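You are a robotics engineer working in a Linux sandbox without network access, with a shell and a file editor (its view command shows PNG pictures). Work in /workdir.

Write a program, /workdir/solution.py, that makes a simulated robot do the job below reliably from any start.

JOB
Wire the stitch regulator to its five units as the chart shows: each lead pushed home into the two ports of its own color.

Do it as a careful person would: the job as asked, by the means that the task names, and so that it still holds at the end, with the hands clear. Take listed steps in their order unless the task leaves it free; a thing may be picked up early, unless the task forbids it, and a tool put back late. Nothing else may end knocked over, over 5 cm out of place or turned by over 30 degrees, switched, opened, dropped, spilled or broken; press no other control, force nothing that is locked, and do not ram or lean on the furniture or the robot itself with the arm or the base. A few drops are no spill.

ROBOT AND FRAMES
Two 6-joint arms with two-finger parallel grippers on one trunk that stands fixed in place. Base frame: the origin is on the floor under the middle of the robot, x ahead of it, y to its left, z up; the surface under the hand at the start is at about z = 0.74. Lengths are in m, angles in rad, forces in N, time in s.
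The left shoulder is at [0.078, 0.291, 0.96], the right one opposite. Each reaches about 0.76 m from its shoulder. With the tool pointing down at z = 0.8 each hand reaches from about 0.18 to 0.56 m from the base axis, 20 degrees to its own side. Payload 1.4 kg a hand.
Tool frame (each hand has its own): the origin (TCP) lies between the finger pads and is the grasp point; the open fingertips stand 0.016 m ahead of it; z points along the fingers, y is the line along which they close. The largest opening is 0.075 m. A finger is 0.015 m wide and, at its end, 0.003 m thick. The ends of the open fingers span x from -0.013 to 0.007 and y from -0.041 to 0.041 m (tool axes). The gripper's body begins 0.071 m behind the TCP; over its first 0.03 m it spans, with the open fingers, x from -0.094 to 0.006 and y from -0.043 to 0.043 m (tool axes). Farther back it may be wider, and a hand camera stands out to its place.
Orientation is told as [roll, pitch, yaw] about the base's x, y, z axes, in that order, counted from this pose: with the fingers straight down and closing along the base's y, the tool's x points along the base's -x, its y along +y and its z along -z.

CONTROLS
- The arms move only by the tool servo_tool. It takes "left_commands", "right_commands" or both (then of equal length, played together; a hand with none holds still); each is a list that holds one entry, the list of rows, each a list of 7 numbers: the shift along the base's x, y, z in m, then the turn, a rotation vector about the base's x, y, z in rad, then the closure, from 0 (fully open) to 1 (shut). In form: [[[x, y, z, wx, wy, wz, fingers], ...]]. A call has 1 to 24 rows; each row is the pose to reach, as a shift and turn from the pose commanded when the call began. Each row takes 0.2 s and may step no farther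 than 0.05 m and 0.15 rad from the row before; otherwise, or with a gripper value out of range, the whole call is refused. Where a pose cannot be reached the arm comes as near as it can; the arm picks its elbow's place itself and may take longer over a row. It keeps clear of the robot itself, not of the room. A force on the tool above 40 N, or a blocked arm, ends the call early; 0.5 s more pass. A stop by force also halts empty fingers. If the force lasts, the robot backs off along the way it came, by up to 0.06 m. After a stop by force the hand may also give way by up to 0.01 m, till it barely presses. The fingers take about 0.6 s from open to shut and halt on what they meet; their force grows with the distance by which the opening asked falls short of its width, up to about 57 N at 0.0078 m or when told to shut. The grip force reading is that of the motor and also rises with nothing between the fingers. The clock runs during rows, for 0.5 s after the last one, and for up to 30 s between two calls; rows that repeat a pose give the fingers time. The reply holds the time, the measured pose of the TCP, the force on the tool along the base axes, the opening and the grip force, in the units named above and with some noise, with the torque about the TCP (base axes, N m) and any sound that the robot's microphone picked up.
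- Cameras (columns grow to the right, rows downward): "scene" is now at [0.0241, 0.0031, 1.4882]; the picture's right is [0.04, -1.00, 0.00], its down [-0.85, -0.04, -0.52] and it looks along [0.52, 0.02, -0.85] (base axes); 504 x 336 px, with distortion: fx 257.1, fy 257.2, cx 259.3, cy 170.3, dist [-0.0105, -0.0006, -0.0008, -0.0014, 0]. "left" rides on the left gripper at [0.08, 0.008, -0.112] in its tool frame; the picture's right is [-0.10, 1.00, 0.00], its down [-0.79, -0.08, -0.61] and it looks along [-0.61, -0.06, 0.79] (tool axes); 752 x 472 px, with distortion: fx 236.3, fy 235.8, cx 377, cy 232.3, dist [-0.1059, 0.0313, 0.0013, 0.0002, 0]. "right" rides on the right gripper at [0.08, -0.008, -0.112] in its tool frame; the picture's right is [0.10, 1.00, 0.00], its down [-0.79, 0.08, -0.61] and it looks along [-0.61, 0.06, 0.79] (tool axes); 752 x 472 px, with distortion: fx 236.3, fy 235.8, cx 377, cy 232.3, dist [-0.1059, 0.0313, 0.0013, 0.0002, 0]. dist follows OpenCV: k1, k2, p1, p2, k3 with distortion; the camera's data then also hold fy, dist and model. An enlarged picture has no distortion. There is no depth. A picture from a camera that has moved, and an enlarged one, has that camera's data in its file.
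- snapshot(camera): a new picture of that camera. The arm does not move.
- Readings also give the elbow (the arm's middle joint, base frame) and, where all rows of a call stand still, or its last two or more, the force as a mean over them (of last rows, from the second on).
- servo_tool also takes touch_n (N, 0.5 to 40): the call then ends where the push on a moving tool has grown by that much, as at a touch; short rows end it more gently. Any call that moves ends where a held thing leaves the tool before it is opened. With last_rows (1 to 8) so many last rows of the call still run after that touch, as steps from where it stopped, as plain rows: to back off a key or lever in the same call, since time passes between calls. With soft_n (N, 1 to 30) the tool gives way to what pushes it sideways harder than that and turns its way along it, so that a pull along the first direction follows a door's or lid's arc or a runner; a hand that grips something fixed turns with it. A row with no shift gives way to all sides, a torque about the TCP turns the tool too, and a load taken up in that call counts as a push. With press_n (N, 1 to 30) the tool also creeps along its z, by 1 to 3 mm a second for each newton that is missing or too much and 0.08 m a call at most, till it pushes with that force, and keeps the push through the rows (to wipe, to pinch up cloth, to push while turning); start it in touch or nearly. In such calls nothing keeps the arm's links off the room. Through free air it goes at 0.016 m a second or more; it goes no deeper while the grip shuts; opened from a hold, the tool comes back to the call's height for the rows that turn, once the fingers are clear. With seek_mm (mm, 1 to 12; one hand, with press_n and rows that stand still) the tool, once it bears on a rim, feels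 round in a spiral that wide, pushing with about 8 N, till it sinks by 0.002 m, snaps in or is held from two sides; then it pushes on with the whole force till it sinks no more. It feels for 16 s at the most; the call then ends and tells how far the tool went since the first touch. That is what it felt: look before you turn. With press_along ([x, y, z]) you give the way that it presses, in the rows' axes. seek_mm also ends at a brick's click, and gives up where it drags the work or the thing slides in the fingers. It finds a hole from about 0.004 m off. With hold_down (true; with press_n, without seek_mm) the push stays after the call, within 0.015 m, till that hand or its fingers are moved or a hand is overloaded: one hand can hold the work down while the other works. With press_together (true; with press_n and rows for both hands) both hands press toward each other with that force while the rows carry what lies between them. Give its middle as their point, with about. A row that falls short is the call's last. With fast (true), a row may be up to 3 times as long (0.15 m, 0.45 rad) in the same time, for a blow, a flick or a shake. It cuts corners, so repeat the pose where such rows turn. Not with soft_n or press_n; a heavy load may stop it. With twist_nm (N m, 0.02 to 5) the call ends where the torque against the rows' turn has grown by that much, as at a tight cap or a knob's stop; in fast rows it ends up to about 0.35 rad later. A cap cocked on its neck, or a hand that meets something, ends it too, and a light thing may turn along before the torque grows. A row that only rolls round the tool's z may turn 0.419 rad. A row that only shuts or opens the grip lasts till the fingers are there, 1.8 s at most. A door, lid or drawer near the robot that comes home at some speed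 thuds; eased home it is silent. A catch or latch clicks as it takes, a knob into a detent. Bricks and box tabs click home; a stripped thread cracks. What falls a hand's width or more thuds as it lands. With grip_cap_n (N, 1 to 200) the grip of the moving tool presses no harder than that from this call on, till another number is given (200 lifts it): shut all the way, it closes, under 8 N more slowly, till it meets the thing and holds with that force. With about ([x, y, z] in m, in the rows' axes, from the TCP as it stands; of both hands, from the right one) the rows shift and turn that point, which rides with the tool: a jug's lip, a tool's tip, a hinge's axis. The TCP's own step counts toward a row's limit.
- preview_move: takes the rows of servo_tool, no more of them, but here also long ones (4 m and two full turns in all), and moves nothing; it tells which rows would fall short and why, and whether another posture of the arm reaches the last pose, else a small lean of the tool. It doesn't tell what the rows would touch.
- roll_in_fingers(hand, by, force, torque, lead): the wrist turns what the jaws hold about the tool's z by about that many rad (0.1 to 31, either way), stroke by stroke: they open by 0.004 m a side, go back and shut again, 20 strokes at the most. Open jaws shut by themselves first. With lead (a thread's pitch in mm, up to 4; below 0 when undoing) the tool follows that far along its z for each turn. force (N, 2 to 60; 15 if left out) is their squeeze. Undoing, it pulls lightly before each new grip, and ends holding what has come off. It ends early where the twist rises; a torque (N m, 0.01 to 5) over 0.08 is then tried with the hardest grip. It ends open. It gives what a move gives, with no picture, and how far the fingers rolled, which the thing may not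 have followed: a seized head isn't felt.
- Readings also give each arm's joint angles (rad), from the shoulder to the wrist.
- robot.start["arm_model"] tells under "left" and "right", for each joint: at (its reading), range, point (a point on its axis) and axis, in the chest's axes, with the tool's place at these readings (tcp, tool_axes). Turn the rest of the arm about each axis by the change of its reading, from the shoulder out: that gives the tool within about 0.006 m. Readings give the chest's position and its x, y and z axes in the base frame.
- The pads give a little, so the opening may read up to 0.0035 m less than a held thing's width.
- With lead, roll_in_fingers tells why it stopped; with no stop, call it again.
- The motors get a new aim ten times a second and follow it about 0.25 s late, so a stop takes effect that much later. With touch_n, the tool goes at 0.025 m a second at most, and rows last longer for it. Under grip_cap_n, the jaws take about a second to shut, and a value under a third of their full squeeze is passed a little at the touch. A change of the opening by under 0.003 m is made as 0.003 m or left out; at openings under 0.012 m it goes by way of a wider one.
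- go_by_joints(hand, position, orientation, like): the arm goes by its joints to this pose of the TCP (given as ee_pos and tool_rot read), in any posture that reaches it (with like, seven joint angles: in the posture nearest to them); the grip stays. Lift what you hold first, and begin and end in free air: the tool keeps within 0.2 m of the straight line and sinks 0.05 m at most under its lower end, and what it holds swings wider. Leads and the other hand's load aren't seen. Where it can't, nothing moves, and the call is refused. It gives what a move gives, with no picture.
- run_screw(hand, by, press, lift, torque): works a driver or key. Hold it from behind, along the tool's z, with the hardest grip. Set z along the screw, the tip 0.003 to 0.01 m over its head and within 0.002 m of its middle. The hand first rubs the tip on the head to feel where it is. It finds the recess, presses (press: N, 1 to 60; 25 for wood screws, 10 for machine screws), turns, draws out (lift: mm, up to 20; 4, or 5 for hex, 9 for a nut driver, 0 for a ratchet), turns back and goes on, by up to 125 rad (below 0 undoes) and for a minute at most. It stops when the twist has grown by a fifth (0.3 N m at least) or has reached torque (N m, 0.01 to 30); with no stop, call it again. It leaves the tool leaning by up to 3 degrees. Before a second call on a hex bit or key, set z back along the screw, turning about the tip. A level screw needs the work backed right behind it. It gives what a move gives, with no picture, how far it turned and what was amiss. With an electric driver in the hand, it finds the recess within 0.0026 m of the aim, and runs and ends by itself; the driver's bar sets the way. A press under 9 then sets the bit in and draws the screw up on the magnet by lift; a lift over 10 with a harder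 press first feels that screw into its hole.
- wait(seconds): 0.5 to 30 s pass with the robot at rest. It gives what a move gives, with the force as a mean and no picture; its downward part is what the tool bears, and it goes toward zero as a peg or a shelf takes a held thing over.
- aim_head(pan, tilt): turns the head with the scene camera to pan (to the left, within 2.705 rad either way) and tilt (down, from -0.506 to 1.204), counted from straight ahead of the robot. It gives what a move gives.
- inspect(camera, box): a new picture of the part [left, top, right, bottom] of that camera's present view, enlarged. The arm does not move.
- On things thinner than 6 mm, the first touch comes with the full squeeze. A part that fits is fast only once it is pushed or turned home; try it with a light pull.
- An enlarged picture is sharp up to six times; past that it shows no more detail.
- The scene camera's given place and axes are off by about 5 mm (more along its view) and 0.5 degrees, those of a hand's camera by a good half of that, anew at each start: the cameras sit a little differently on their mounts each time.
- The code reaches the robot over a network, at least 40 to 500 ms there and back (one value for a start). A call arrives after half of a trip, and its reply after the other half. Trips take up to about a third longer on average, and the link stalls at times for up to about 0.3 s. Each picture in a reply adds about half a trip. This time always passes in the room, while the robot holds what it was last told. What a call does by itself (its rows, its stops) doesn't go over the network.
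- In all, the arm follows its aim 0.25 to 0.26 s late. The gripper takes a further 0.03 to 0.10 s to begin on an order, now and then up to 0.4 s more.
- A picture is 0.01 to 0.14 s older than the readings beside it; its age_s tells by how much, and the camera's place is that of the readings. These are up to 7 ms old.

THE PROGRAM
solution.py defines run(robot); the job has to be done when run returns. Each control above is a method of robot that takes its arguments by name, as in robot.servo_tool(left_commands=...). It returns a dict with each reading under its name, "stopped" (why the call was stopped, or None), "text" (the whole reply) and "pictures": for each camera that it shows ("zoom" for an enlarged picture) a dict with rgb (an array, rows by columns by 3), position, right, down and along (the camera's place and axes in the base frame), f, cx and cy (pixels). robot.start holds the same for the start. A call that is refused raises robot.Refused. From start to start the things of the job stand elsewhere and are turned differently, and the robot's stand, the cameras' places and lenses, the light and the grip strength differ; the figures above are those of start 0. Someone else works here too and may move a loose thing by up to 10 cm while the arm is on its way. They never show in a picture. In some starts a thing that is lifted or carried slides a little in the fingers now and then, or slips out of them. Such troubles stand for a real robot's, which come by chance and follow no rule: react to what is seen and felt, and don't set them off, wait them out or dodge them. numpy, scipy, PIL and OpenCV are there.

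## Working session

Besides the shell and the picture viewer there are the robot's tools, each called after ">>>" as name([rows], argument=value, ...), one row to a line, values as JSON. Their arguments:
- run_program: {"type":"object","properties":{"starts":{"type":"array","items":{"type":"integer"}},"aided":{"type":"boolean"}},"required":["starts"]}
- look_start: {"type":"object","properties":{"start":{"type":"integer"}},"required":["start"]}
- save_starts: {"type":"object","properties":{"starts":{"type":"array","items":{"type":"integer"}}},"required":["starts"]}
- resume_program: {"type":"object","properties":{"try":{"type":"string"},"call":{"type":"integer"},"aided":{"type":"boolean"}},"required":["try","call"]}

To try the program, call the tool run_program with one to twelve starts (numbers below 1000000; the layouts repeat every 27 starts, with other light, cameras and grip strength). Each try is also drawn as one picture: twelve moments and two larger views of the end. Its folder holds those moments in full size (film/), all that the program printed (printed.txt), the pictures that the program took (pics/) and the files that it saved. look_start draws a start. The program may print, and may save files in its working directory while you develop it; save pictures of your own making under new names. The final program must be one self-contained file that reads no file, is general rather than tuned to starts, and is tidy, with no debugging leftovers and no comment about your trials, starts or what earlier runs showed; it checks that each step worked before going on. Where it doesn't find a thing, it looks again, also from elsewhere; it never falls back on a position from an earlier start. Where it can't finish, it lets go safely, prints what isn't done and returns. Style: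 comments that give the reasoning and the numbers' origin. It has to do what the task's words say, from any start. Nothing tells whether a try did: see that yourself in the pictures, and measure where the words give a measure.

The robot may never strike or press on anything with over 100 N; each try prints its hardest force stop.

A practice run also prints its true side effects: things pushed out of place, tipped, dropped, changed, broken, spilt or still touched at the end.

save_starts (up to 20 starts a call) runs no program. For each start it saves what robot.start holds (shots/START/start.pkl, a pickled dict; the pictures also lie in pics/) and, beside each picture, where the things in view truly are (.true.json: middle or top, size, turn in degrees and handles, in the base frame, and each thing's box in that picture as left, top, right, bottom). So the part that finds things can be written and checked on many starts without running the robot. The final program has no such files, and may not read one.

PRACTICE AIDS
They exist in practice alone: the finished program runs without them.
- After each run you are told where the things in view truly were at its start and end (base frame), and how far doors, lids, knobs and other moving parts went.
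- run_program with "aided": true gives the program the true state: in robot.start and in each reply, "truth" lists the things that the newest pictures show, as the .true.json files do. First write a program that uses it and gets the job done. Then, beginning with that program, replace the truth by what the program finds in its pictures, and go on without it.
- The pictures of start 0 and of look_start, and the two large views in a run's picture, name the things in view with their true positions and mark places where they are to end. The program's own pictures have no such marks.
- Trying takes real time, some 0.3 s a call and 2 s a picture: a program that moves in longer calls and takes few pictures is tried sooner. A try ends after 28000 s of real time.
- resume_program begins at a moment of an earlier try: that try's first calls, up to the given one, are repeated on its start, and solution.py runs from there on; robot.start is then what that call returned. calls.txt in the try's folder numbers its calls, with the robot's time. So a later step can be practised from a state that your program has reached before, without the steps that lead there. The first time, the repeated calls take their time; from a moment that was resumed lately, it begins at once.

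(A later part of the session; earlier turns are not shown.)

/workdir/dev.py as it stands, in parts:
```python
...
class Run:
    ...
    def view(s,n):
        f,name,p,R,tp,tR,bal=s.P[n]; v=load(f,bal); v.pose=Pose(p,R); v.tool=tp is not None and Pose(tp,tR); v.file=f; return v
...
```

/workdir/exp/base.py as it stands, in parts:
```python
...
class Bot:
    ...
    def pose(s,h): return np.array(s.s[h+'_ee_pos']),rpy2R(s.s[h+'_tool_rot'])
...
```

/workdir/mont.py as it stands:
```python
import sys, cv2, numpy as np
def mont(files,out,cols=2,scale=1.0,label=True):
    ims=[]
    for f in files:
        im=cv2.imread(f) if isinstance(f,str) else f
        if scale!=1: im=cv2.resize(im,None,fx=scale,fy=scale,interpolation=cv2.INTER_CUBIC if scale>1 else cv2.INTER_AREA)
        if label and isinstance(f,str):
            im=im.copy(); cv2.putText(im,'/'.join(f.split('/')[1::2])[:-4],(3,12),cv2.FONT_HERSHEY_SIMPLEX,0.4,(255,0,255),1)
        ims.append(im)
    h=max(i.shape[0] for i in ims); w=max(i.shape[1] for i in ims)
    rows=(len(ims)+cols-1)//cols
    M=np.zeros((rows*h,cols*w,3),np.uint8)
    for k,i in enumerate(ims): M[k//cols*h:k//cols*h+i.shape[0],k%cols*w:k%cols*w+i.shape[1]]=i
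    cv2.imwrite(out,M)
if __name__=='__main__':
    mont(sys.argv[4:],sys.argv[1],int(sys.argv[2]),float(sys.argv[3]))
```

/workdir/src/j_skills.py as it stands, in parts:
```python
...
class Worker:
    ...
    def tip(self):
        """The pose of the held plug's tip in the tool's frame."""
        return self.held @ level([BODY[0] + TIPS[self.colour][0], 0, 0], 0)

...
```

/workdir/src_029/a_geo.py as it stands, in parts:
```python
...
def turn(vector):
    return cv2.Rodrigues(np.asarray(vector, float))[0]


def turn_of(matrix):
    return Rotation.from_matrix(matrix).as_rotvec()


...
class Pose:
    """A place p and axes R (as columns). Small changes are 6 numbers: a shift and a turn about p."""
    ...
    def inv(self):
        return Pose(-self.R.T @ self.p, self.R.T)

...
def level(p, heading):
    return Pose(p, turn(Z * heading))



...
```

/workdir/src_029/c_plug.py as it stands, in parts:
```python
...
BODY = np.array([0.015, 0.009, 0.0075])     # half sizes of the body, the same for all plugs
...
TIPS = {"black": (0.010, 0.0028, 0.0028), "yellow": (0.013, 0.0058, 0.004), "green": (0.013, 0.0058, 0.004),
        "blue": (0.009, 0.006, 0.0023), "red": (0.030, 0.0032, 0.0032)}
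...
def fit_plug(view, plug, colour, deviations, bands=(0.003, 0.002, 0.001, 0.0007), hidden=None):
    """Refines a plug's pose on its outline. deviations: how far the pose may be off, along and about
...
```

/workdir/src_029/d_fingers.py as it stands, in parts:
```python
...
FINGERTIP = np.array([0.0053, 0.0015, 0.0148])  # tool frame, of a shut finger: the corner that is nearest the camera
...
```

```bash
cd /workdir; awk '$1>=424 && $1<=500' runs/030_start3/notes.txt | cut -c1-200 | head -50;  awk '$1>=684 && $1<=740' runs/030_start3/notes.txt | cut -c1-200 | head -50; awk '$1>=834' runs/030_start3/notes.txt | cut -c1-200 | head -50
```

```text
424 LAYOUT t=657 bla:(-150,381 175)1.6(-160,298 174)1.5 yel:(-27,58 159)1.4 blu:(-158,-219 199)1.9(-159,-35 108)1.9 red:(-111,-349 210)1.9(-153,-277 211)1.9 bla>yel gre>yel gre>yel
424 SEATED 1:0.3/0.6 2:-1.0/0.9 4:0.1/0.3 5:-0.7/0.8
424 STEP 1.3 right blue (-158,-32 108) A 35 ->  6
427   see blue [-161.2  -29.7  -34.3] [ -0.8  -1.5 108.1] 0.99 err [-11.  -2.  -0.] 1
429   see blue [-161.   -28.9  -33.9] [ -1.7  -1.9 108.1] 0.95 err [-11.  -1.   0.] 1
431   see blue [-160.7  -28.6  -33.6] [ -2.3  -1.8 108.2] 0.91 err [-11.  -0.   0.] 1
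431   grasp miss [0.5 0.1 0.8] [0.1 0.4 1.5]
432   width 0.0168 held [-3.9 -0.  18. ] [180.  -33.8 180. ] seen [-3.9 -0.1 18. ] [177.6 -33.8 179.9]
434   hold [-1.2  0.5  0.5] [ 0.6  0.7 -0.2] 1.0 0.0168
437   slid? [-0.2  0.  -0.2] [ 0.  0. -0.] 0.92 0.0168
439   at 13 [-14.7   2.2  -0.2] [0.2 0.2 0.1] [-2.1 -1.   0.7]  true [-8.  9.  1.] -90.0 89
440   at 4 [-2.8  0.7  1.1] [ 0.1 -0.3  0. ] [-3.1 -1.9  0.4]  true [4. 7. 1.] -90.0 90
441   in [ 1.5 -0.5 -1.7] [0.  0.5 0.2] [-1.8 -1.  -0.1]  true [ 9.  6. -1.] -90.0 89
443   feel 0 [ 4.2  0.3 -0.3] [ 0.4 -0.2  0.1] [-1.1  1.1  1.4]  true [11.  7.  0.] -90.0 89
444   push 19 [10.3  0.5 -0.4] [ 0.4 -0.6  0.2] [-4.8 -1.3 -1.6] snap true [18.  7.  0.] -90.0 90
447   released true [17.  7.  0.] -90.0 90
451 LAYOUT t=697 bla:(-150,381 175)1.6(-160,298 174)1.5 yel:(-25,57 158)1.4 blu:(-159,-220 193)1.9 red:(-111,-349 210)1.9(-153,-277 210)1.9 bla>yel gre>yel gre>yel
451 SEATED 1:0.4/0.6 2:-0.9/0.9 4:-0.5/0.3 5:-0.8/0.6 6:0.1/0.8
451 STEP 3.4 right blue (-159,-220 193) B 3 -> (-80,-190 300) 
454   see blue [-158.3 -217.8  -34.8] [   1.1   -0.4 -166. ] 0.99 err [-8. -6.  0.] 1
456   see blue [-158.1 -217.8  -34.6] [   0.9   -0.8 -166. ] 1.0 err [-8. -6.  0.] 1
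458   see blue [-157.6 -218.7  -34.9] [   0.8   -1.  -166.7] 0.99 err [-7. -7.  0.] 0
458   grasp miss [-0.3 -0.3 -0.3] [-0.4  0.3  1.6]
459   width 0.017 held [ 1.4 -0.  12.4] [180.    3.9   0. ] seen [ 1.4 -0.3 12.4] [-179.1    3.9    0.6]
467 LAYOUT t=726 bla:(-150,381 175)1.6(-160,298 174)1.5 yel:(-27,58 158)1.4 blu:(-131,-225 261)1.9 red:(-111,-349 211)1.9(-153,-277 210)1.9 bla>yel gre>yel gre>yel
467 SEATED 1:0.4/0.6 2:-0.9/0.9 4:0.4/0.3 5:-0.9/0.8 6:0.0/0.8
467 STEP 1.6 right blue (-131,-225 261) A 20 -> (-93,-190 286) 8
470   see blue [-132.8 -225.3  -32.9] [   1.3   -0.1 -100.5] 0.93 err [-10.  -8.   1.] -1
472   see blue [-133.1 -223.7  -32.3] [  2.8   0.4 -99.6] 0.86 err [-10.  -6.   2.] -0
474   see blue [-132.3 -224.   -32.6] [   4.1    0.1 -100.3] 0.86 err [-9. -7.  1.] -1
474   grasp miss [ 0.3 -1.9  0.4] [ 0.7 -0.8  1.2]
475   width 0.017 held [-4.8  0.  15.2] [180.  -20.3 180. ] seen [-4.8  1.8 15.2] [-176.1  -20.3 -179.3]
480   see blue [ -98.3 -189.2  -32.7] [  0.9   0.1 -74.2] 0.84 err [-9. -7.  1.] 1
480   grasp miss [ 1.2  3.1 -2.2] [-2.6 -2.1  0.9]
481   width 0.017 held [-5.2 -0.  15.7] [180. -38. 180.] seen [-5.2 -3.1 15.7] [-179.  -38.  180.]
483   hold [ 1.4  0.3 -0.6] [ 0.2 -0.2  0.1] 1.0 0.017
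486   slid? [ 0.   0.1 -0.1] [ 0. -0. -0.] 1.0 0.017
488   at 13 [-14.5  -0.8  -2.3] [ 0.1  0.6 -0.1] [-1.4 -0.3  0.7]  true [-7.  6. -2.] -90.0 90
489   at 4 [-2.9 -0.4  0.9] [-0.3 -0.2  0.2] [-3.6 -0.1  1.5]  true [5. 7. 1.] -90.0 90
490   in [ 1.   0.2 -0.3] [0.2 0.3 0.3] [-4.  -0.1  1.9]  true [9. 7. 0.] -90.0 90
492   feel 0 [ 2.5  0.4 -0.2] [ 0.3 -0.1  0.4] [-0.1 -0.1 -1.1]  true [10.  7.  0.] -90.0 90
493   push 19 [9.3 0.  0. ] [ 0.2 -0.8  0.3] [-3.   0.5  1.6] snap true [17.  7.  0.] -90.0 91
496   released true [17.  7.  0.] -90.0 91
500 LAYOUT t=772 bla:(-150,381 174)1.6(-160,298 174)1.5 yel:(-27,58 158)1.4 red:(-111,-349 210)1.9(-153,-277 211)1.9 bla>yel gre>yel gre>yel bla>blu
500 SEATED 1:0.2/0.6 2:-1.0/0.9 4:-0.6/0.3 5:-0.7/0.7 6:0.1/0.8 8:1.0/0.9
500 STEP 4.4 right red (-153,-277 211) B 3 -> (-206,-159 90) 
684 LAYOUT t=1084 bla:(-200,144 214)1.6 yel:(-25,57 158)1.4 yel>bla bla>yel gre>yel gre>yel bla>blu red>blu
684 SEATED 0:-1.6/0.7 1:0.4/0.6 2:-1.0/0.9 4:-1.0/0.3 5:-0.3/0.6 6:-0.1/0.7 7:1.0/0.8 8:1.1/0.9 9:0.6/0.8
684 STEP 3.0 left black (-200,144 214) A 20 -> (-175,133 251) 3
688   see black [-205.4  138.8  -35.3] [  -0.6   -1.3 -144.3] 1.0 err [-14. -12.  -0.] -0
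690   see black [-204.8  138.   -34.5] [  -0.3   -1.8 -144.2] 0.97 err [-13. -13.   0.] -0
692   see black [-202.4  139.8  -33.5] [   0.3   -0.8 -144.3] 0.91 err [-11. -11.   2.] -0
692   grasp miss [ 2.8 -5.1 -1.3] [-1.4 -0.6  0.7]
694   see black [-202.   139.7  -33. ] [   1.    -0.8 -143.6] 0.98 err [-10. -11.   2.] 0
694   grasp miss [ 0.8 -0.5 -0.1] [-0.6  0.3 -1.9]
695   width 0.017 held [-4.6  0.  14.6] [180.  -19.2 180. ] seen [-4.6  0.7 14.6] [-178.5  -19.2  179.2]
700   see black [-178.2  132.4  -36.1] [   0.7   -0.  -108.3] 0.53 err [ -4. -11.  -1.] 34
700   grasp miss [-3.5 -1.7  1.1] [-1.6 -0.7  1. ]
701   width 0.017 held [-7.1  0.  20.5] [180. -35. 180.] seen [-7.1  1.9 20.5] [-178.8  -35.  -180. ]
703   hold [ 7.8  0.2 -3.4] [ 0.8 -2.7 -0.1] 0.75 0.017
708   see black [-182.5  121.4  -40.2] [  -0.6   -0.  -115.1] 0.48 err [ -7. -21.  -5.] 24
708   grasp miss [-14.3  -2.2   1.8] [-0.5 -0.4  1.5]
710   see black [-183.7  115.1  -39.1] [  10.8   15.4 -107. ] 0.61 err [ -7. -18.  -4.] 29
710   grasp miss [-7.9 -0.9 -1.2] [1.2 0.8 3.1]
712   see black [-182.2  116.1  -36.3] [  93.3    6.  -107.5] 0.57 err [ -4. -14.  -2.] 31
712   grasp miss [-1.1 -4.9  2.3] [1.  1.  2.4]
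714   width 0.017 held [-4.6  0.  17.7] [180.  -36.8 180. ] seen [-4.6  0.2 17.7] [-86.5 -36.8 179.8]
716   hold [ 3.1 -0.   6. ] [-0.6 -3.9  0. ] 1.0 0.017
719   slid? [0.  0.1 0.1] [ 0. -0. -0.] 1.0 0.017
721   at 13 [-16.1  -1.5  -0.4] [-0.   0.4 -0.2] [-2.1  1.5  0.8]  true [-4.  5. -2.] -92.0 92
722   at 4 [-4.4 -0.9  0.9] [-0.1 -0.  -0.2] [-2.7  2.2  0.8]  true [ 8.  5. -1.] -92.0 93
723   in [-1.6  1.4  0.4] [ 0.4  0.7 -0.2] [-5.4  2.1  2.1]  true [10.  8. -1.] -92.0 92
725   feel 0 [-0.4  1.   0.6] [ 0.4  0.3 -0.2] [-3.9  0.7  1.5]  true [12.  8. -1.] -91.0 92
727   at 4 [-3.7 -0.6  0.3] [-0.2 -0.1  0.2] [-2.   2.2  1.1]  true [ 9.  6. -1.] -91.0 93
728   in [-2.7  0.8 -0.6] [ 0.6  0.6 -0.3] [-4.5  1.3  3. ]  true [10.  7. -1.] -91.0 92
730   feel 0 [0.5 0.8 0.4] [ 0.4  0.1 -0.2] [-3.6 -0.8  1.2]  true [13.  7. -1.] -91.0 93
732   at 4 [-1.6  0.1 -0.3] [-0.3 -0.5  0.1] [-0.3  0.5  0.6]  true [12.  7. -2.] -91.0 94
733   in [-1.   0.9 -0.2] [-0.   0.8 -0.1] [-1.9  0.3 -0.9]  true [12.  7. -1.] -91.0 92
735   feel 0 [0.4 0.8 0.4] [ 0.   0.6 -0. ] [-4.8  2.8  0.1]  true [13.  7. -1.] -91.0 92
737   at 4 [-7.4 -0.2 -3.3] [-0.1  0.8 -0.4] [-2.4  1.9  0. ]  true [ 5.  7. -4.] -91.0 92
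738   in [-2.9  2.2 -4.8] [ 0.9  1.3 -0.3] [-3.1  0.3  0.7]  true [ 9.  8. -6.] -91.0 92
740   feel 0 [-3.1  1.3 -4.7] [ 0.8  1.4 -0.3] [-1.7 -0.5 -1.6]  true [ 9.  8. -6.] -91.0 92
834 LAYOUT t=1319 bla:(-187,135 251)1.6 yel:(-26,57 158)1.4 bla>yel gre>yel gre>yel bla>blu red>blu
834 SEATED 0:-1.2/0.7 1:0.6/0.7 2:-1.0/0.9 4:-1.6/0.3 5:-0.5/0.6 6:0.1/0.8 7:1.1/0.8 8:1.1/0.9 9:0.5/0.8
834 STEP 1.7 left black (-187,135 251) A 35 ->  3
837   see black [-189.4  128.4  -33.9] [   1.3   -1.  -108.9] 0.93 err [-12. -14.   0.] -1
839   see black [-189.3  127.8  -32.9] [   2.3   -1.3 -108.9] 0.96 err [-12. -14.   1.] -1
841   see black [-188.5  127.6  -32. ] [   3.2   -1.2 -108.6] 0.96 err [-11. -14.   2.] -1
841   grasp miss [ 1.3 -3.7 -1.5] [ 1.6 -0.8  0.3]
842   width 0.017 held [-4.6  0.  15.7] [180.  -34.2 180. ] seen [-4.6  3.9 15.7] [-176.   -34.2  179.4]
844   hold [-1.  -0.4 -0.1] [-0.6  1.1  0.1] 1.0 0.017
847   slid? [-0.1  0.2  0.2] [ 0.  0. -0.] 0.97 0.017
849   at 13 [-16.2  -2.4  -1.9] [ 0.   0.4 -0.4] [-2.4  0.4  0.3]  true [-9.  5. -1.] -91.0 89
850   at 4 [-3.5 -1.3  0.6] [-0.3 -0.3 -0. ] [-2.8  2.   0.6]  true [3. 5. 1.] -90.0 90
851   in [ 3.  -1.4  0.6] [-0.4 -0.4 -0.1] [-3.5  1.6  0.2]  true [10.  5.  1.] -90.0 90
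853   feel 0 [ 2.4  6.4 -0.4] [ 1.  -0.   0.6] [-1.4  0.6 -0.6]  true [ 9. 13.  0.] -90.0 89
855   at 4 [-3.7 -0.1  0.6] [-0.1  0.1 -0.1] [-2.6  1.7  0. ]  true [3. 6. 2.] -90.0 89
856   in [ 3.  -0.5  0.7] [-0.  -0.1  0.2] [-2.1  1.7  0.9]  true [10.  6.  2.] -90.0 89
858   feel 0 [ 4.6 -0.1  0.2] [-0.2 -0.5  0.3] [-0.7 -0.1  0.5]  true [11.  7.  0.] -90.0 89
859   push 19 [12.4  0.2  0.3] [-0.6 -0.9  0.2] [-0.4 -1.6 -1.9] snap true [19.  7.  0.] -90.0 89
862   released true [19.  7.  0.] -90.0 89
866 LAYOUT t=1366 yel:(-27,58 157)1.3 gre>bla yel>bla yel>bla bla>yel bla>yel bla>gre bla>blu red>blu
866 SEATED 0:-1.2/0.7 1:0.5/0.7 2:-0.9/0.9 3:-1.2/1.0 4:0.3/0.3 5:-0.8/0.7 6:0.1/0.8 7:1.2/0.8 8:1.1/0.9 9:0.5/0.8
```

```bash
cd /workdir; for r in 030_start1 030_start3 030_start4 030_start0; do echo == $r; awk '/STEP/{p=($0 ~ / red / && $0 ~ / [79]$/)} p && /at 13| in |feel|slide|straight|push|releas|hold/' runs/$r/notes.txt | cut -c1-150 | head -24; done
```

```text
== 030_start1
166   hold [0.1 0.3 0.1] [-0.1  0.   0.1] 0.98 0.0171
171   at 13 [-16.2   2.6  -1. ] [-0.1  0.4  0.3] [ 0.2  0.6 -0.2]  true [-5.  8.  0.] -89.0 89
173   in [ 2.4  0.9 -0.4] [-0.   0.1  0.2] [-3.2 -2.8 -0.1]  true [14.  7.  1.] -89.0 90
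175   feel 0 [ 7.4 -0.7 -0. ] [ 0.3 -1.2 -0.2] [ 0.5  0.9 -3.2]  true [18.  5.  0.] -89.0 91
177   slide [12.5 -0.5 -0.4] [-0.6  1.1  0.5] [-6.4 -2.7  2.3]  true [24.  4.  1.] -89.0 88
180   slide [12.6 -0.4 -0.5] [-1.   1.6  0.9] [-7.8 -3.1  2.6]  true [24.  4.  1.] -88.0 88
181   straight [11.3  0.1  0.4] [-0.4  0.1  0.3] [1.5 1.7 1.2]  true [24.  4.  0.] -89.0 89
183   push 24 [21.  -0.2  0.8] [ 0.6 -0.9  0. ] [-5.3 -3.  -2.2]  true [32.  5.  0.] -90.0 89
184   push 24 [31.8 -0.9  0.7] [ 1.  -2.1 -0.5] [-2.3 -2.5 -0.6] snap true [43.  5.  0.] -90.0 90
187   released true [43.  5.  0.] -90.0 90
228   hold [-1.1  0.4 -0.3] [ 0.3 -0.2 -0.2] 1.0 0.0169
233   at 13 [-14.1   0.1  -1.5] [-0.1  0.3  0.1] [-2.7 -0.3  0.2]  true [-2.  4. -1.] -91.0 89
235   in [2.9 0.5 0.4] [ 0.1 -0.3  0.2] [-3.3  0.6  0.2]  true [15.  5.  1.] -91.0 90
237   feel 0 [4.1 1.2 0.8] [ 0.1 -0.5  0.3] [-2.6 -0.3 -1. ]  true [15.  5.  1.] -91.0 90
239   slide [12.8  1.6 -0.9] [-0.3  1.6  0.5] [-6.8 -0.5  3.9]  true [25.  5.  1.] -90.0 88
242   slide [12.9  1.4 -0.9] [0.  1.7 0.4] [-7.3 -0.4  4.1]  true [25.  5.  1.] -90.0 88
243   straight [12.3  2.6 -0.1] [0.4 0.  0.3] [-2.1 -1.2  2.6]  true [24.  5.  0.] -91.0 89
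245   push 24 [26.   0.5  1.8] [ 0.5 -2.   0.1] [ 0.1  0.8 -3.9]  true [38.  5.  0.] -90.0 89
246   push 24 [32.1 -0.3  0.7] [ 0.3 -1.6 -0. ] [-3.7  1.3  2.1] snap true [44.  5.  0.] -90.0 90
249   released true [44.  5.  0.] -90.0 90
== 030_start3
532   hold [1.  0.3 0. ] [ 0.6 -0.  -0.1] 1.0 0.017
537   at 13 [-10.   -0.9  -0.9] [ 0.2  0.2 -0.1] [ 0.3 -0.7  0.9]  true [7. 5. 0.] -91.0 90
539   in [ 2.5 -0.2  0.2] [ 0.2 -0.   0.3] [-2.4 -0.3 -0.1]  true [20.  6.  1.] -90.0 90
541   feel 0 [4.4 0.8 0.5] [ 0.2 -0.3  0.1] [0.4 0.  0.7]  true [21.  7.  1.] -91.0 90
543   slide [12.9  1.5 -1.3] [ 0.7  1.8 -0. ] [-7.9  0.1  5.7]  true [29.  7.  1.] -91.0 88
546   slide [12.4  0.9 -0.4] [ 0.5  2.3 -0.1] [-8.7  0.6  5. ]  true [30.  7.  1.] -91.0 87
547   straight [11.6 -0.1  0.7] [0.1 0.2 0.1] [1.2 0.1 0.8]  true [29.  7.  1.] -90.0 89
549   push 24 [21.6  0.5  1.5] [-0.  -1.4  0.1] [-3.2  0.  -1.3]  true [39.  7.  0.] -90.0 89
550   straight [20.4 -0.6  0.3] [ 0.  -0.6 -0.2] [ 0.6 -0.8  3. ]  true [39.  7.  0.] -90.0 89
551   push 24 [31.2 -0.1  1.6] [-0.2 -2.3  0.1] [-2.7  1.9 -1.2] snap true [49.  7.  0.] -90.0 90
554   released true [49.  7.  0.] -90.0 90
584   hold [-0.1  0.3  0.6] [ 0.  -0.8 -0.1] 1.0 0.017
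589   at 13 [-14.1   1.8  -0.2] [-0.   0.2  0.2] [-2.1 -0.6  1. ]  true [4. 8. 0.] -90.0 90
591   in [2.9 0.4 0.4] [ 0.3 -0.4 -0. ] [-3.4 -0.9  0.1]  true [22.  7.  0.] -90.0 90
593   feel 0 [ 4.5 -0.1  0.5] [ 0.3 -0.5  0.2] [-2.7 -0.1 -1.6]  true [22.  7.  0.] -90.0 90
595   slide [11.7  0.1 -0.3] [-0.6  2.   0.7] [-7.4 -0.9  5.1]  true [30.  7.  1.] -89.0 88
598   slide [11.9  0.1 -0.4] [-0.7  2.1  0.8] [-8.5 -1.   5.5]  true [30.  6.  1.] -89.0 88
599   straight [10.4  1.7  1. ] [-0.3  0.3  0.3] [ 0.3 -0.5  1.8]  true [30.  7.  0.] -90.0 90
600   push 24 [29.7 -0.5  4.5] [ 0.9 -3.  -0.2] [-0.7 -0.3 -4.5] snap true [48.  7.  0.] -90.0 90
603   released true [48.  7.  0.] -90.0 90
== 030_start4
414   hold [1.  0.1 0.3] [-0.1  0.1  0.1] 1.0 0.017
419   at 13 [-15.1  -2.8  -2.7] [-0.2  0.8 -0.2] [-2.5 -0.6  1. ]  true [-12.  -4.  -2.] -90.0 89
421   in [ 3.2 -1.2 -0.5] [ 0.  -0.1 -0.1] [-2.8 -0.1  0. ]  true [ 6. -2.  0.] -90.0 90
423   feel 0 [ 4.8  0.7 -0. ] [ 0.3 -0.3  0.1] [ 0.8  1.7 -2. ]  true [ 7. -1.  1.] -90.0 90
425   slide [12.3  0.2 -0.5] [ 0.   1.5 -0. ] [-6.3  0.5  4.4]  true [16. -1.  1.] -90.0 88
428   slide [13.6  0.9 -0.9] [0.  1.7 0.1] [-8.5  0.2  6.2]  true [16. -1.  1.] -90.0 88
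429   straight [13.   1.   0.4] [0.1 0.1 0.1] [1.5 0.8 2. ]  true [16. -1.  0.] -90.0 89
430   push 24 [32.1  1.8  4.1] [ 0.5 -3.4 -0.1] [-0.6  0.8 -3.7] snap true [35. -1.  0.] -90.0 90
433   released true [35. -1.  0.] -90.0 91
463   hold [0.6 0.  1.3] [-1.   0.6  0.1] 1.0 0.017
468   at 13 [-16.5   2.1  -1.7] [0.  0.2 0.2] [-3.  -1.8 -0.4]  true [-12.   1.  -1.] -89.0 89
470   in [ 1.6 -1.  -0.9] [-0.1  0.2  0.1] [-2.8 -0.8  1.1]  true [ 6. -2.  0.] -89.0 89
472   feel 0 [ 3.7 -0.5  0.8] [ 0.1 -0.3  0. ] [ 1.6  2.9 -1.5]  true [ 8. -1.  1.] -89.0 89
474   slide [11.7 -0.8 -0.5] [-0.9  2.1  0.3] [-8.4 -4.1  1.7]  true [16. -2.  1.] -89.0 87
477   slide [11.4 -0.7 -0.4] [-1.   1.8  0.5] [-7.1 -1.9  3.5]  true [16. -2.  1.] -89.0 88
478   straight [10.1  1.3  1.1] [-0.1  0.2  0.2] [1.7 2.8 0.6]  true [16. -2.  1.] -89.0 89
480   push 24 [21.8 -0.6  0.9] [ 0.4 -0.8 -0.3] [-7.5 -2.7 -1.2]  true [26. -1.  0.] -90.0 89
481   straight [20.2  1.6  0.7] [ 0.3 -0.5  0. ] [1.  1.1 1. ]  true [26. -1.  0.] -90.0 89
482   push 24 [30.8  0.   1.1] [ 0.7 -2.1 -0.7] [-1.5 -1.8 -1.5] snap true [36. -1.  0.] -90.0 91
485   released true [36. -1.  0.] -90.0 91
== 030_start0
83   hold [-0.6  0.1  2.2] [-0.2 -7.  -0.1] 0.52 0.017
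88   at 13 [-14.4   2.2   0.8] [-0.3 -0.   0.4] [-3.3 -1.1  0.3]  true [-15.  -4.   1.] -90.0 91
90   in [ 2.1 -0.  -0.4] [ 0.  -0.  -0.2] [-3.7 -2.3  0.1]  true [ 2. -6.  0.] -91.0 91
92   feel 0 [8.5 0.4 0. ] [ 0.6 -1.3 -0.4] [ 2.5  2.4 -4.9]  true [ 8. -5. -1.] -91.0 92
94   slide [10.   0.4 -0.3] [-0.3  2.1  0.4] [-5.8 -2.1  1.5]  true [10. -6.  1.] -90.0 89
97   slide [10.2  0.4 -0.3] [-0.9  1.9  0.6] [-7.2 -2.1  3. ]  true [10. -6.  1.] -90.0 89
98   straight [9.  2.5 1.2] [0.2 0.4 0.5] [1.5 0.8 1. ]  true [10. -6.  0.] -90.0 90
100   push 24 [18.4  0.2  0.1] [ 0.6 -0.3  0. ] [ 0.2  1.7 -0.8]  true [18. -6.  0.] -90.0 91
101   straight [17.   2.5  0.5] [ 0.6 -0.4  0.4] [2.3 1.9 0.9]  true [18. -6.  0.] -90.0 91
102   push 24 [29.1  0.5  1.9] [ 1.1 -1.9 -0.1] [-4.2 -2.9  0.7] snap true [29. -6.  0.] -90.0 91
105   released true [29. -6.  0.] -91.0 90
119   hold [ 1.1  0.2 -0.1] [ 0.3  0.1 -0.1] 1.0 0.0168
124   at 13 [-15.8  -0.2  -1.9] [ 0.1  0.5 -0. ] [-2.5 -0.1 -0.2]  true [-19.  -7.  -1.] -91.0 89
126   in [ 2.  -0.9 -1.2] [-0.1  0.4 -0.1] [-2.3  0.4  0.5]  true [-1. -7.  0.] -90.0 89
128   feel 0 [5.2 0.9 0.1] [ 0.1 -0.3  0.3] [0.9 0.7 0.9]  true [ 1. -6.  1.] -90.0 90
130   slide [ 4.3  0.6 -2.8] [-0.1  3.3  0.3] [-9.9  0.8  6.5]  true [-0. -7.  0.] -90.0 86
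133   slide [  3.3  -2.6 -13.1] [-0.6  4.1  0.1] [-5.2  0.5  0.6]  true [ -1.  -9. -10.] -90.0 83
134   straight [ 1.9 -2.  -2.2] [-0.1  0.3 -0.2] [-2.6  0.9 -0.2]  true [-2. -9. -3.] -91.0 80
135   ! servo_tool stopped in row 11 (right hand): the arm was blocked; the commanded pose is now the measured one []
137   push 24 [-5.5 -2.7 -3.7] [-0.9  2.6 -0.2] [ 0.3 -0.5  0.1]  true [-10. -10.  -3.] -91.0 78
140   slide [ 5.3 -1.  -9.7] [-0.6  3.1  0.1] [-4.7 -0.1  0.6]  true [ -0.  -8. -10.] -90.0 74
143   slide [ 7.8 -1.7 -4.8] [-0.3  3.8  0. ] [-5.7 -0.3  0.2]  true [ 2. -9. -6.] -90.0 66
144   straight [ 6.7 -1.2  0.2] [ 0.1  1.3 -0.2] [-3.7 -0.8  0.9]  true [-0. -7. -4.] -91.0 64
145   ! servo_tool stopped in row 8 (right hand): the arm was blocked; the commanded pose is now the measured one []
```

```bash
cd /workdir; cat dev.py; ls runs/030_start3 runs/030_start3/pics | head -20
```

```text
import glob, json, pickle, os
for _f in sorted(glob.glob('/workdir/src/[a-y]_*.py')): exec(compile(open(_f).read(),_f,'exec'))
np.set_printoptions(precision=4,suppress=True,linewidth=200)
def loadpic(f):
    d=json.load(open(f[:-4]+'.json')); d['rgb']=cv2.imread(f)[:,:,::-1].copy(); return d
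def load(f,bal=None): return View(loadpic(f),bal)
def piclog(run):
    L=pickle.load(open(f'runs/{run}/log.pkl','rb')); fs=[f for f in sorted(glob.glob(f'runs/{run}/pics/*.png'),key=lambda f:int(os.path.basename(f).split('_')[0])) if not os.path.basename(f).startswith('000')]
    return list(zip(fs,[l for l in L if l[1] in ('snapshot','inspect')]))
def draw_plug(v,plug,colour,im=None,k=1):
    im=bgr(v) if im is None else im
    pts=body_outline(plug.inv()(v.pose.p))[0]
    for u in v.project(plug(pts)): cv2.circle(im,tuple(int(round(a)) for a in u),0,(255,0,255),-1)
    for C in (tip_corners(colour),boot_corners()):
        cv2.polylines(im,[np.int32(cv2.convexHull(np.float32(v.project(plug(C))))*16)],True,(255,255,0),1,cv2.LINE_AA,4)
    return im
def crop(im,c,w,h=None,k=1):
    h=h or w; return cv2.resize(cv2.getRectSubPix(im,(w,h),(float(int(c[0]))+0.5,float(int(c[1]))+0.5)),None,fx=k,fy=k,interpolation=cv2.INTER_CUBIC)
from mont import mont
def bgr(v): return np.ascontiguousarray(np.clip(v.rgb[:,:,::-1],0,255).astype('u1'))
def fmt(P): return f"{(P.p*1e3).round(1)} {np.degrees(Rotation.from_matrix(P.R).as_euler('xyz')).round(1)}"
def d6(d): return f"{(d[:3]*1e3).round(1)} {np.degrees(d[3:]).round(1)}"
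class Run:
    def __init__(s,name):
        s.dir='/workdir/runs/'+name; s.log,P,s.moves=pickle.load(open(s.dir+'/log.pkl','rb'))
        fs=[f for f in sorted(glob.glob(s.dir+'/pics/*.png'),key=lambda f:int(os.path.basename(f).split('_')[0])) if not os.path.basename(f).startswith('000_')]
        fs=fs[len(fs)-len(P):] if len(fs)>len(P) else fs
        s.P={p[0]:(f,)+p[1:] for p,f in zip(P,fs)}; s.notes=open(s.dir+'/notes.txt').read().split('\n')
        w=[l for l in s.notes if ' row [' in l]
        if w:
            a=np.array(w[0].split('row')[1].replace('[',' ').replace(']',' ').split(),float); s.row=level(a[:3]/1e3,np.radians(a[5]))
    def view(s,n):
        f,name,p,R,tp,tR,bal=s.P[n]; v=load(f,bal); v.pose=Pose(p,R); v.tool=tp is not None and Pose(tp,tR); v.file=f; return v
    def truth(s,n):
        for l in s.log[:n][::-1]:
            if l[3].get('truth'): return l[3]['truth']
    def top(s,n,step=0.001,z=0.745):
        xs=s.row.p[0]+np.arange(0.06,-0.32,-step); ys=s.row.p[1]+np.arange(0.52,-0.52,-step)
        G=np.stack([*np.meshgrid(xs,ys,indexing='ij'),np.full((len(xs),len(ys)),z)],-1); out=np.zeros(G.shape,'u1')
        for k in (n-2,n,n-1):
            v=s.view(k); im,seen=v.warp(bgr(v),G); out[seen]=im[seen]
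        cv2.putText(out,f'{os.path.basename(s.dir)} {n}',(3,14),cv2.FONT_HERSHEY_SIMPLEX,0.5,(255,0,255),1); return out
    def layouts(s): return [int(l.split()[0]) for l in s.notes if ' LAYOUT' in l]
def scatter(x,y,c=None,xl=None,yl=None,title='',size=(220,130),grid=10):
    im=np.full((size[1],size[0],3),255,'u1'); x=np.array(x,float); y=np.array(y,float)
    xl=xl or ((x.min(),x.max()+1e-9) if len(x) else (0,1)); yl=yl or (y.min(),y.max()+1e-9)
    f=lambda a,b:(int((a-xl[0])/(xl[1]-xl[0])*(size[0]-1)),int((yl[1]-b)/(yl[1]-yl[0])*(size[1]-1)))
    for g in np.arange(np.ceil(yl[0]/grid)*grid,yl[1],grid): cv2.line(im,f(xl[0],g),f(xl[1],g),(120,)*3 if abs(g)<1e-9 else (220,)*3)
    for i in range(len(x)): cv2.circle(im,f(x[i],y[i]),1,c[i] if c else (0,0,0),-1)
    cv2.putText(im,title,(2,10),cv2.FONT_HERSHEY_SIMPLEX,0.35,(0,100,0),1); cv2.rectangle(im,(0,0),(size[0]-1,size[1]-1),(0,0,0)); return im
runs/030_start3:
calls.txt
film
film.png
log.pkl
notes.txt
pics
printed.txt
solution.py

runs/030_start3/pics:
000_left.json
000_left.png
000_right.json
000_right.png
000_scene.json
000_scene.png
005_scene.json
005_scene.png
006_zoom.json
```

```bash
cd /workdir; cat > an40.py <<'E'
from dev import *
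import re,sys
def arrs(l): return [np.array(a.split(),float) for a in re.findall(r'\[([^\]]*)\]',l)]
def P(p,e): return Pose(p/1e3,Rotation.from_euler('xyz',np.radians(e)).as_matrix())
def fit_held(view,held,colour,doubts):
    tool=view.tool
    def hidden(points, places):
        x, y, _ = tool.inv()(places).T
        return (np.abs(y) > BODY[1] - 0.0018) & (x < FINGERTIP[0] + 0.001)
    fit, share = fit_plug(view, tool @ held, colour, doubts, hidden=hidden)
    return tool.inv() @ fit, share
out=[]
for name in sys.argv[1:]:
    R=Run(name); recs=[]; homes={}
    for l in R.notes:
        if ' STEP' in l: colour=l.split()[4]; port=l.split()[-1]
        if '  width' in l: a=arrs(l); held=P(a[0],a[1])
        if '  hold' in l: a=arrs(l); held=held@Pose(a[0]/1e3,turn(np.radians(a[1]))); n=int(l.split()[0]); first=True
        if ' at 13' in l and first:
            a=arrs(l); first=False; recs.append((colour,port,n,held,a[0],a[1],a[3],float(l.split()[-1]),float(l.split()[-2])))
        if 'released' in l: homes[port]=(arrs(l)[0],float(l.split()[-1]))
    for colour,port,n,held,est,e,true,tilt,yaw in recs:
        if port not in homes: continue
        L=TIPS[colour][0]; t=true-homes[port][0]+[L*1e3,0,0]
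        if yaw>0: tilt=180-tilt
        perr=e[1]-(90-tilt); err=est-t
        v=R.view(n); eye=(v.tool@held).inv()(v.pose.p); ray=-eye/-eye[0]
        h2,sh=fit_held(v,held@level(-err[0]/1e3*ray,0),colour,[0.0002,0.001,0.002,0.01,0.05,0.005])
        d=held.inv()@h2; tip=d([BODY[0]+L,0,0])-[BODY[0]+L,0,0]; dp=np.degrees(turn_of(d.R)[1])
        h3=held@level(-err[0]/1e3*ray,0); t3=-err[0]*ray
        print(name,n,colour,'err',err.round(1),'pitch %.1f'%perr,'| refit',(err+tip*1e3).round(1),'%.1f'%(perr+dp),round(sh,2),'| ray only z %.1f'%(err[2]+t3[2]))
        out.append([*err,perr,err[2]+tip[2]*1e3,perr+dp,err[2]+t3[2]])
o=np.array(out); print(o.mean(0),o.std(0))
E
python3 an40.py 030_start0 030_start1 030_start3 030_start4 029_start0 029_start1 029_start2 029_start5 | cut -c5-
```

```text
start0 83 red err [-0.4  0.2 -0.2] pitch 1.0 | refit [ 0.   0.2 -0.2] 0.7 0.54 | ray only z -0.4
start0 119 red err [ 2.2  0.8 -0.9] pitch -0.5 | refit [ 0.1  0.7 -0.8] 0.6 1.0 | ray only z 0.0
start0 176 red err [ 3.8  0.5 -0.8] pitch -0.4 | refit [ 0.2  0.4 -0.8] 1.5 0.93 | ray only z 0.7
start0 238 yellow err [-1.1 -0.4  0. ] pitch 0.4 | refit [-0.2 -0.5 -0.1] -0.1 1.0 | ray only z -0.5
start0 282 yellow err [ 0.5 -0.2  0.2] pitch -0.3 | refit [ 0.1 -0.1  0.3] 0.0 1.0 | ray only z 0.4
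start0 440 black err [ 1.6 -0.2 -0.7] pitch -1.1 | refit [ 0.1 -0.1 -0.4] -0.3 1.0 | ray only z -0.0
start0 475 black err [ 1.6  0.6 -0.5] pitch -0.5 | refit [ 0.1  0.6 -0.2] 0.4 0.99 | ray only z 0.2
start0 509 green err [ 0.8  0.  -0.7] pitch -0.7 | refit [ 0.1  0.1 -0.6] -0.2 1.0 | ray only z -0.4
start0 582 green err [ 1.5 -0.3 -0.5] pitch -0.8 | refit [ 0.2 -0.1 -0.3] 0.1 1.0 | ray only z 0.2
start0 632 blue err [-1.7  0.   1.4] pitch 1.7 | refit [-0.   0.   0.9] 0.5 1.0 | ray only z 0.4
start0 670 blue err [-1.4  0.   1.3] pitch 1.6 | refit [-0.  -0.   0.9] 0.6 1.0 | ray only z 0.5
start0 723 blue err [ 0.  -0.1 -0.1] pitch -0.1 | refit [-0.  -0.1 -0. ] -0.1 1.0 | ray only z -0.1
start1 69 blue err [ 2.4  0.4 -0.3] pitch -0.8 | refit [0.1 0.3 0. ] 0.5 0.66 | ray only z 0.6
start1 123 blue err [ 2.4  0.3 -1.2] pitch -0.5 | refit [ 0.2  0.1 -0.9] 0.7 1.0 | ray only z -0.3
start1 166 red err [ 1.8 -0.4 -1. ] pitch -0.6 | refit [ 0.1 -0.5 -1. ] 0.4 0.99 | ray only z -0.3
start1 228 red err [ 1.9  1.1 -0.5] pitch -0.7 | refit [ 0.2  0.9 -0.5] 0.4 1.0 | ray only z 0.3
start1 308 yellow err [ 0.9 -0.7  0.1] pitch -0.5 | refit [ 0.1 -0.6  0.2] -0.1 0.95 | ray only z 0.4
start1 344 yellow err [ 1.  -0.1 -0.8] pitch -0.5 | refit [ 0.1 -0.1 -0.6] -0.1 0.79 | ray only z -0.5
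start1 382 black err [ 0.8 -1.1 -0.3] pitch 0.1 | refit [ 0.1 -1.  -0.2] 0.6 0.99 | ray only z 0.0
start1 426 black err [ 1.5 -0.4 -0.7] pitch 0.3 | refit [ 0.  -0.2 -0.5] 1.1 1.0 | ray only z -0.1
start1 463 green err [ 1.   0.4 -1.4] pitch -0.4 | refit [ 0.1  0.4 -1.2] 0.1 1.0 | ray only z -1.0
start1 493 green err [ 1.2  0.  -0.7] pitch 0.1 | refit [ 0.1  0.1 -0.5] 0.7 1.0 | ray only z -0.2
start3 57 yellow err [0.1 0.2 0.1] pitch -0.1 | refit [0.  0.2 0.2] -0.0 1.0 | ray only z 0.1
start3 107 yellow err [ 1.3 -0.8 -1.1] pitch -1.5 | refit [ 0.1 -0.6 -0.9] -0.8 1.0 | ray only z -0.6
start3 161 green err [ 0.6  0.3 -0.9] pitch -0.7 | refit [ 0.   0.2 -0.8] -0.4 1.0 | ray only z -0.7
start3 206 green err [ 1.6 -0.4 -1. ] pitch -0.8 | refit [ 0.1 -0.2 -0.8] 0.0 1.0 | ray only z -0.3
start3 268 blue err [-3.5 -0.7  1.6] pitch 2.1 | refit [-0.  -0.4  1.1] 0.6 1.0 | ray only z 0.5
start3 306 blue err [-3.7  0.2  0.8] pitch 1.7 | refit [-0.   0.5  0.3] 0.0 1.0 | ray only z -0.4
start3 344 blue err [-3.3 -0.2  0.7] pitch 1.2 | refit [-0.   0.   0.2] -0.4 1.0 | ray only z -0.4
start3 381 blue err [-2.8  0.1  1. ] pitch 1.1 | refit [-0.   0.3  0.6] -0.2 1.0 | ray only z 0.1
start3 434 blue err [ 1.3  0.2 -1.2] pitch -0.8 | refit [ 0.1 -0.  -1. ] -0.0 1.0 | ray only z -0.7
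start3 483 blue err [ 0.5  0.2 -0.3] pitch 0.6 | refit [ 0.   0.2 -0.2] 0.9 1.0 | ray only z -0.1
start3 532 red err [ 2.   1.1 -0.9] pitch 0.2 | refit [ 0.1  0.9 -0.9] 1.3 1.0 | ray only z -0.1
start3 584 red err [-0.1  0.8 -0.2] pitch 0.2 | refit [-0.   0.8 -0.3] 0.1 1.0 | ray only z -0.2
start3 649 black err [ 0.9 -0.1 -0.5] pitch -0.7 | refit [ 0.1  0.  -0.3] -0.2 0.99 | ray only z -0.1
start3 716 black err [-3.1  0.5  1.6] pitch 2.4 | refit [-0.   0.2  1.1] 0.6 1.0 | ray only z 0.4
start3 754 black err [-3.2  0.   1.3] pitch 2.4 | refit [-0.  -0.3  0.8] 0.6 1.0 | ray only z 0.1
start3 791 black err [-3.7  0.9  1.6] pitch 2.7 | refit [-0.   0.6  0.9] 0.5 1.0 | ray only z 0.0
start3 844 black err [ 1.8 -0.4 -0.9] pitch -0.6 | refit [ 0.1 -0.2 -0.7] 0.4 0.97 | ray only z -0.2
start4 44 yellow err [ 1.1  0.2 -0.9] pitch -0.8 | refit [ 0.1  0.2 -0.7] -0.2 1.0 | ray only z -0.4
start4 96 yellow err [ 0.1 -0.1  0.3] pitch -0.7 | refit [ 0.  -0.2  0.3] -0.6 1.0 | ray only z 0.3
start4 131 green err [ 0.4  0.7 -1.1] pitch -0.1 | refit [ 0.   0.7 -1. ] 0.1 1.0 | ray only z -0.9
start4 158 green err [ 0.9 -0.4 -0.3] pitch -0.0 | refit [ 0.1 -0.3 -0.2] 0.5 1.0 | ray only z 0.1
start4 201 blue err [ 1.4 -0.5 -1.1] pitch -0.8 | refit [ 0.1 -0.5 -0.9] -0.0 0.97 | ray only z -0.5
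start4 255 blue err [ 2.5 -0.1 -0.8] pitch -0.1 | refit [ 0.2 -0.2 -0.4] 1.1 1.0 | ray only z 0.1
start4 317 black err [ 1.5 -0.5  0.1] pitch -0.0 | refit [ 0.2 -0.4  0.3] 0.7 0.98 | ray only z 0.7
start4 350 black err [ 0.4 -0.1 -0.1] pitch 0.1 | refit [ 0.  -0.  -0.1] 0.4 0.99 | ray only z 0.1
start4 414 red err [ 1.9  0.2 -0.7] pitch -0.2 | refit [ 0.1  0.1 -0.8] 0.8 1.0 | ray only z 0.0
start4 463 red err [ 1.5  0.1 -0.7] pitch -0.8 | refit [ 0.   0.1 -0.7] -0.0 1.0 | ray only z -0.1
start0 89 red err [-17.9   0.3  -4.3] pitch -0.9 | refit [-0.8  0.4 -4.3] -11.3 1.0 | ray only z -12.3
start0 217 red err [-16.7   1.5  -4.6] pitch -0.7 | refit [-0.6  1.2 -4.8] -9.9 1.0 | ray only z -11.8
start0 279 red err [ 1.2  1.1 -0.9] pitch -1.2 | refit [ 0.1  0.9 -1. ] -0.5 1.0 | ray only z -0.4
start0 380 blue err [ 0.5  0.  -0.1] pitch -0.2 | refit [ 0.1 -0.   0. ] 0.1 1.0 | ray only z 0.1
start0 466 blue err [1.4 0.  0. ] pitch -0.0 | refit [ 0.2 -0.1  0.2] 0.7 1.0 | ray only z 0.6
start0 562 yellow err [ 1.4  0.5 -0.6] pitch -0.7 | refit [-0.   0.6 -0.5] -0.0 1.0 | ray only z -0.1
start0 623 yellow err [ 0.2 -0.1 -0.3] pitch 0.3 | refit [ 0.  -0.  -0.3] 0.4 1.0 | ray only z -0.2
start0 722 green err [ 2.7  0.6 -0.8] pitch -1.2 | refit [ 0.   0.5 -0.3] 0.1 1.0 | ray only z 0.3
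start1 54 blue err [ 1.7  0.7 -0.4] pitch -1.0 | refit [ 0.1  0.6 -0.1] -0.1 1.0 | ray only z 0.3
start1 125 blue err [ 0.7  0.3 -1.2] pitch -0.7 | refit [ 0.1  0.3 -1.1] -0.4 1.0 | ray only z -0.9
start1 166 red err [ 1.9  0.9 -0.8] pitch -0.8 | refit [ 0.1  0.8 -0.8] 0.2 1.0 | ray only z -0.0
start1 248 red err [ 1.   0.2 -0.2] pitch -0.8 | refit [ 0.1  0.1 -0.2] -0.2 1.0 | ray only z 0.2
start1 360 yellow err [ 1.3  0.6 -0.5] pitch 0.0 | refit [ 0.1  0.7 -0.4] 0.7 1.0 | ray only z 0.0
start1 419 yellow err [ 1.  -0.2  0.1] pitch -0.2 | refit [ 0.  -0.2  0.2] 0.2 1.0 | ray only z 0.4
start1 693 black err [ 1.9  0.6 -0.6] pitch -0.3 | refit [ 0.1  0.6 -0.3] 0.6 0.98 | ray only z 0.1
start1 778 black err [ 1.9 -0.6 -0.2] pitch -0.2 | refit [ 0.1 -0.5  0.2] 0.8 1.0 | ray only z 0.5
start2 69 blue err [ 1.9  0.  -0.7] pitch -0.8 | refit [ 0.  -0.2 -0.4] 0.2 1.0 | ray only z 0.0
start2 111 blue err [ 0.3  0.7 -0.3] pitch -0.6 | refit [ 0.   0.6 -0.2] -0.4 1.0 | ray only z -0.2
start2 167 yellow err [ 1.1 -0.3 -0.3] pitch -0.8 | refit [ 0.1 -0.2 -0.1] -0.1 1.0 | ray only z 0.1
start2 205 yellow err [ 0.8  0.3 -1. ] pitch -0.6 | refit [ 0.1  0.2 -0.9] -0.1 1.0 | ray only z -0.7
start2 266 yellow err [-0.7  0.6 -0.4] pitch 0.1 | refit [-0.1  0.5 -0.5] -0.3 1.0 | ray only z -0.7
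start2 385 black err [0.4 0.  1.4] pitch -5.1 | refit [0.1 0.1 1.7] -5.2 0.89 | ray only z 1.6
start2 436 black err [ 1.1  0.2 -0.8] pitch -0.8 | refit [ 0.1  0.3 -0.6] -0.2 1.0 | ray only z -0.4
start2 503 red err [ 2.2  0.3 -0.1] pitch 0.0 | refit [ 0.1  0.2 -0.1] 1.0 1.0 | ray only z 0.8
start2 595 red err [ 2.7  0.5 -0.2] pitch 0.2 | refit [ 0.2  0.4 -0.4] 1.1 0.93 | ray only z 0.3
start2 670 green err [ 0.7  0.5 -0.5] pitch -0.8 | refit [ 0.   0.5 -0.4] -0.5 1.0 | ray only z -0.2
start2 711 green err [ 1.6  0.3 -0.9] pitch -1.5 | refit [ 0.   0.4 -0.7] -0.6 0.93 | ray only z -0.2
start5 53 blue err [ 1.6 -0.2 -1.8] pitch 1.2 | refit [ 0.1 -0.3 -1.5] 1.9 1.0 | ray only z -1.1
start5 353 blue err [-1.4  0.7  0. ] pitch 0.5 | refit [-0.   0.8 -0.3] -0.1 0.85 | ray only z -0.5
start5 433 red err [ 2.7  1.  -0.3] pitch -0.9 | refit [ 0.1  0.7 -0.3] 0.5 1.0 | ray only z 0.8
start5 489 red err [ 2.   0.4 -0.4] pitch -0.8 | refit [ 0.   0.2 -0.4] 0.2 0.87 | ray only z 0.4
start5 564 green err [ 2.  -0.1 -1.2] pitch -0.7 | refit [ 0.2  0.1 -0.9] 0.5 1.0 | ray only z -0.3
start5 611 green err [ 0.9 -0.5  0.1] pitch -0.3 | refit [ 0.  -0.4  0.3] 0.1 1.0 | ray only z 0.4
start5 687 black err [ 2.   0.1 -0.4] pitch -0.3 | refit [ 0.1  0.2 -0. ] 0.8 1.0 | ray only z 0.4
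start5 731 black err [ 1.8 -0.1 -0.7] pitch 0.3 | refit [ 0.1 -0.1 -0.5] 1.3 0.99 | ray only z 0.0
start5 837 yellow err [ 0.4  0.1 -0.2] pitch -0.3 | refit [ 0.   0.1 -0.2] -0.1 1.0 | ray only z -0.0
start5 889 yellow err [ 1.5  0.  -0.7] pitch -0.6 | refit [ 0.1 -0.  -0.5] 0.2 0.94 | ray only z -0.1
3547  0.1477 -0.4267 -0.214  -0.3682 -0.055  -0.299 ] [3.1308 0.4798 0.9441 1.0146 0.8612 1.8071 1.8684]
```

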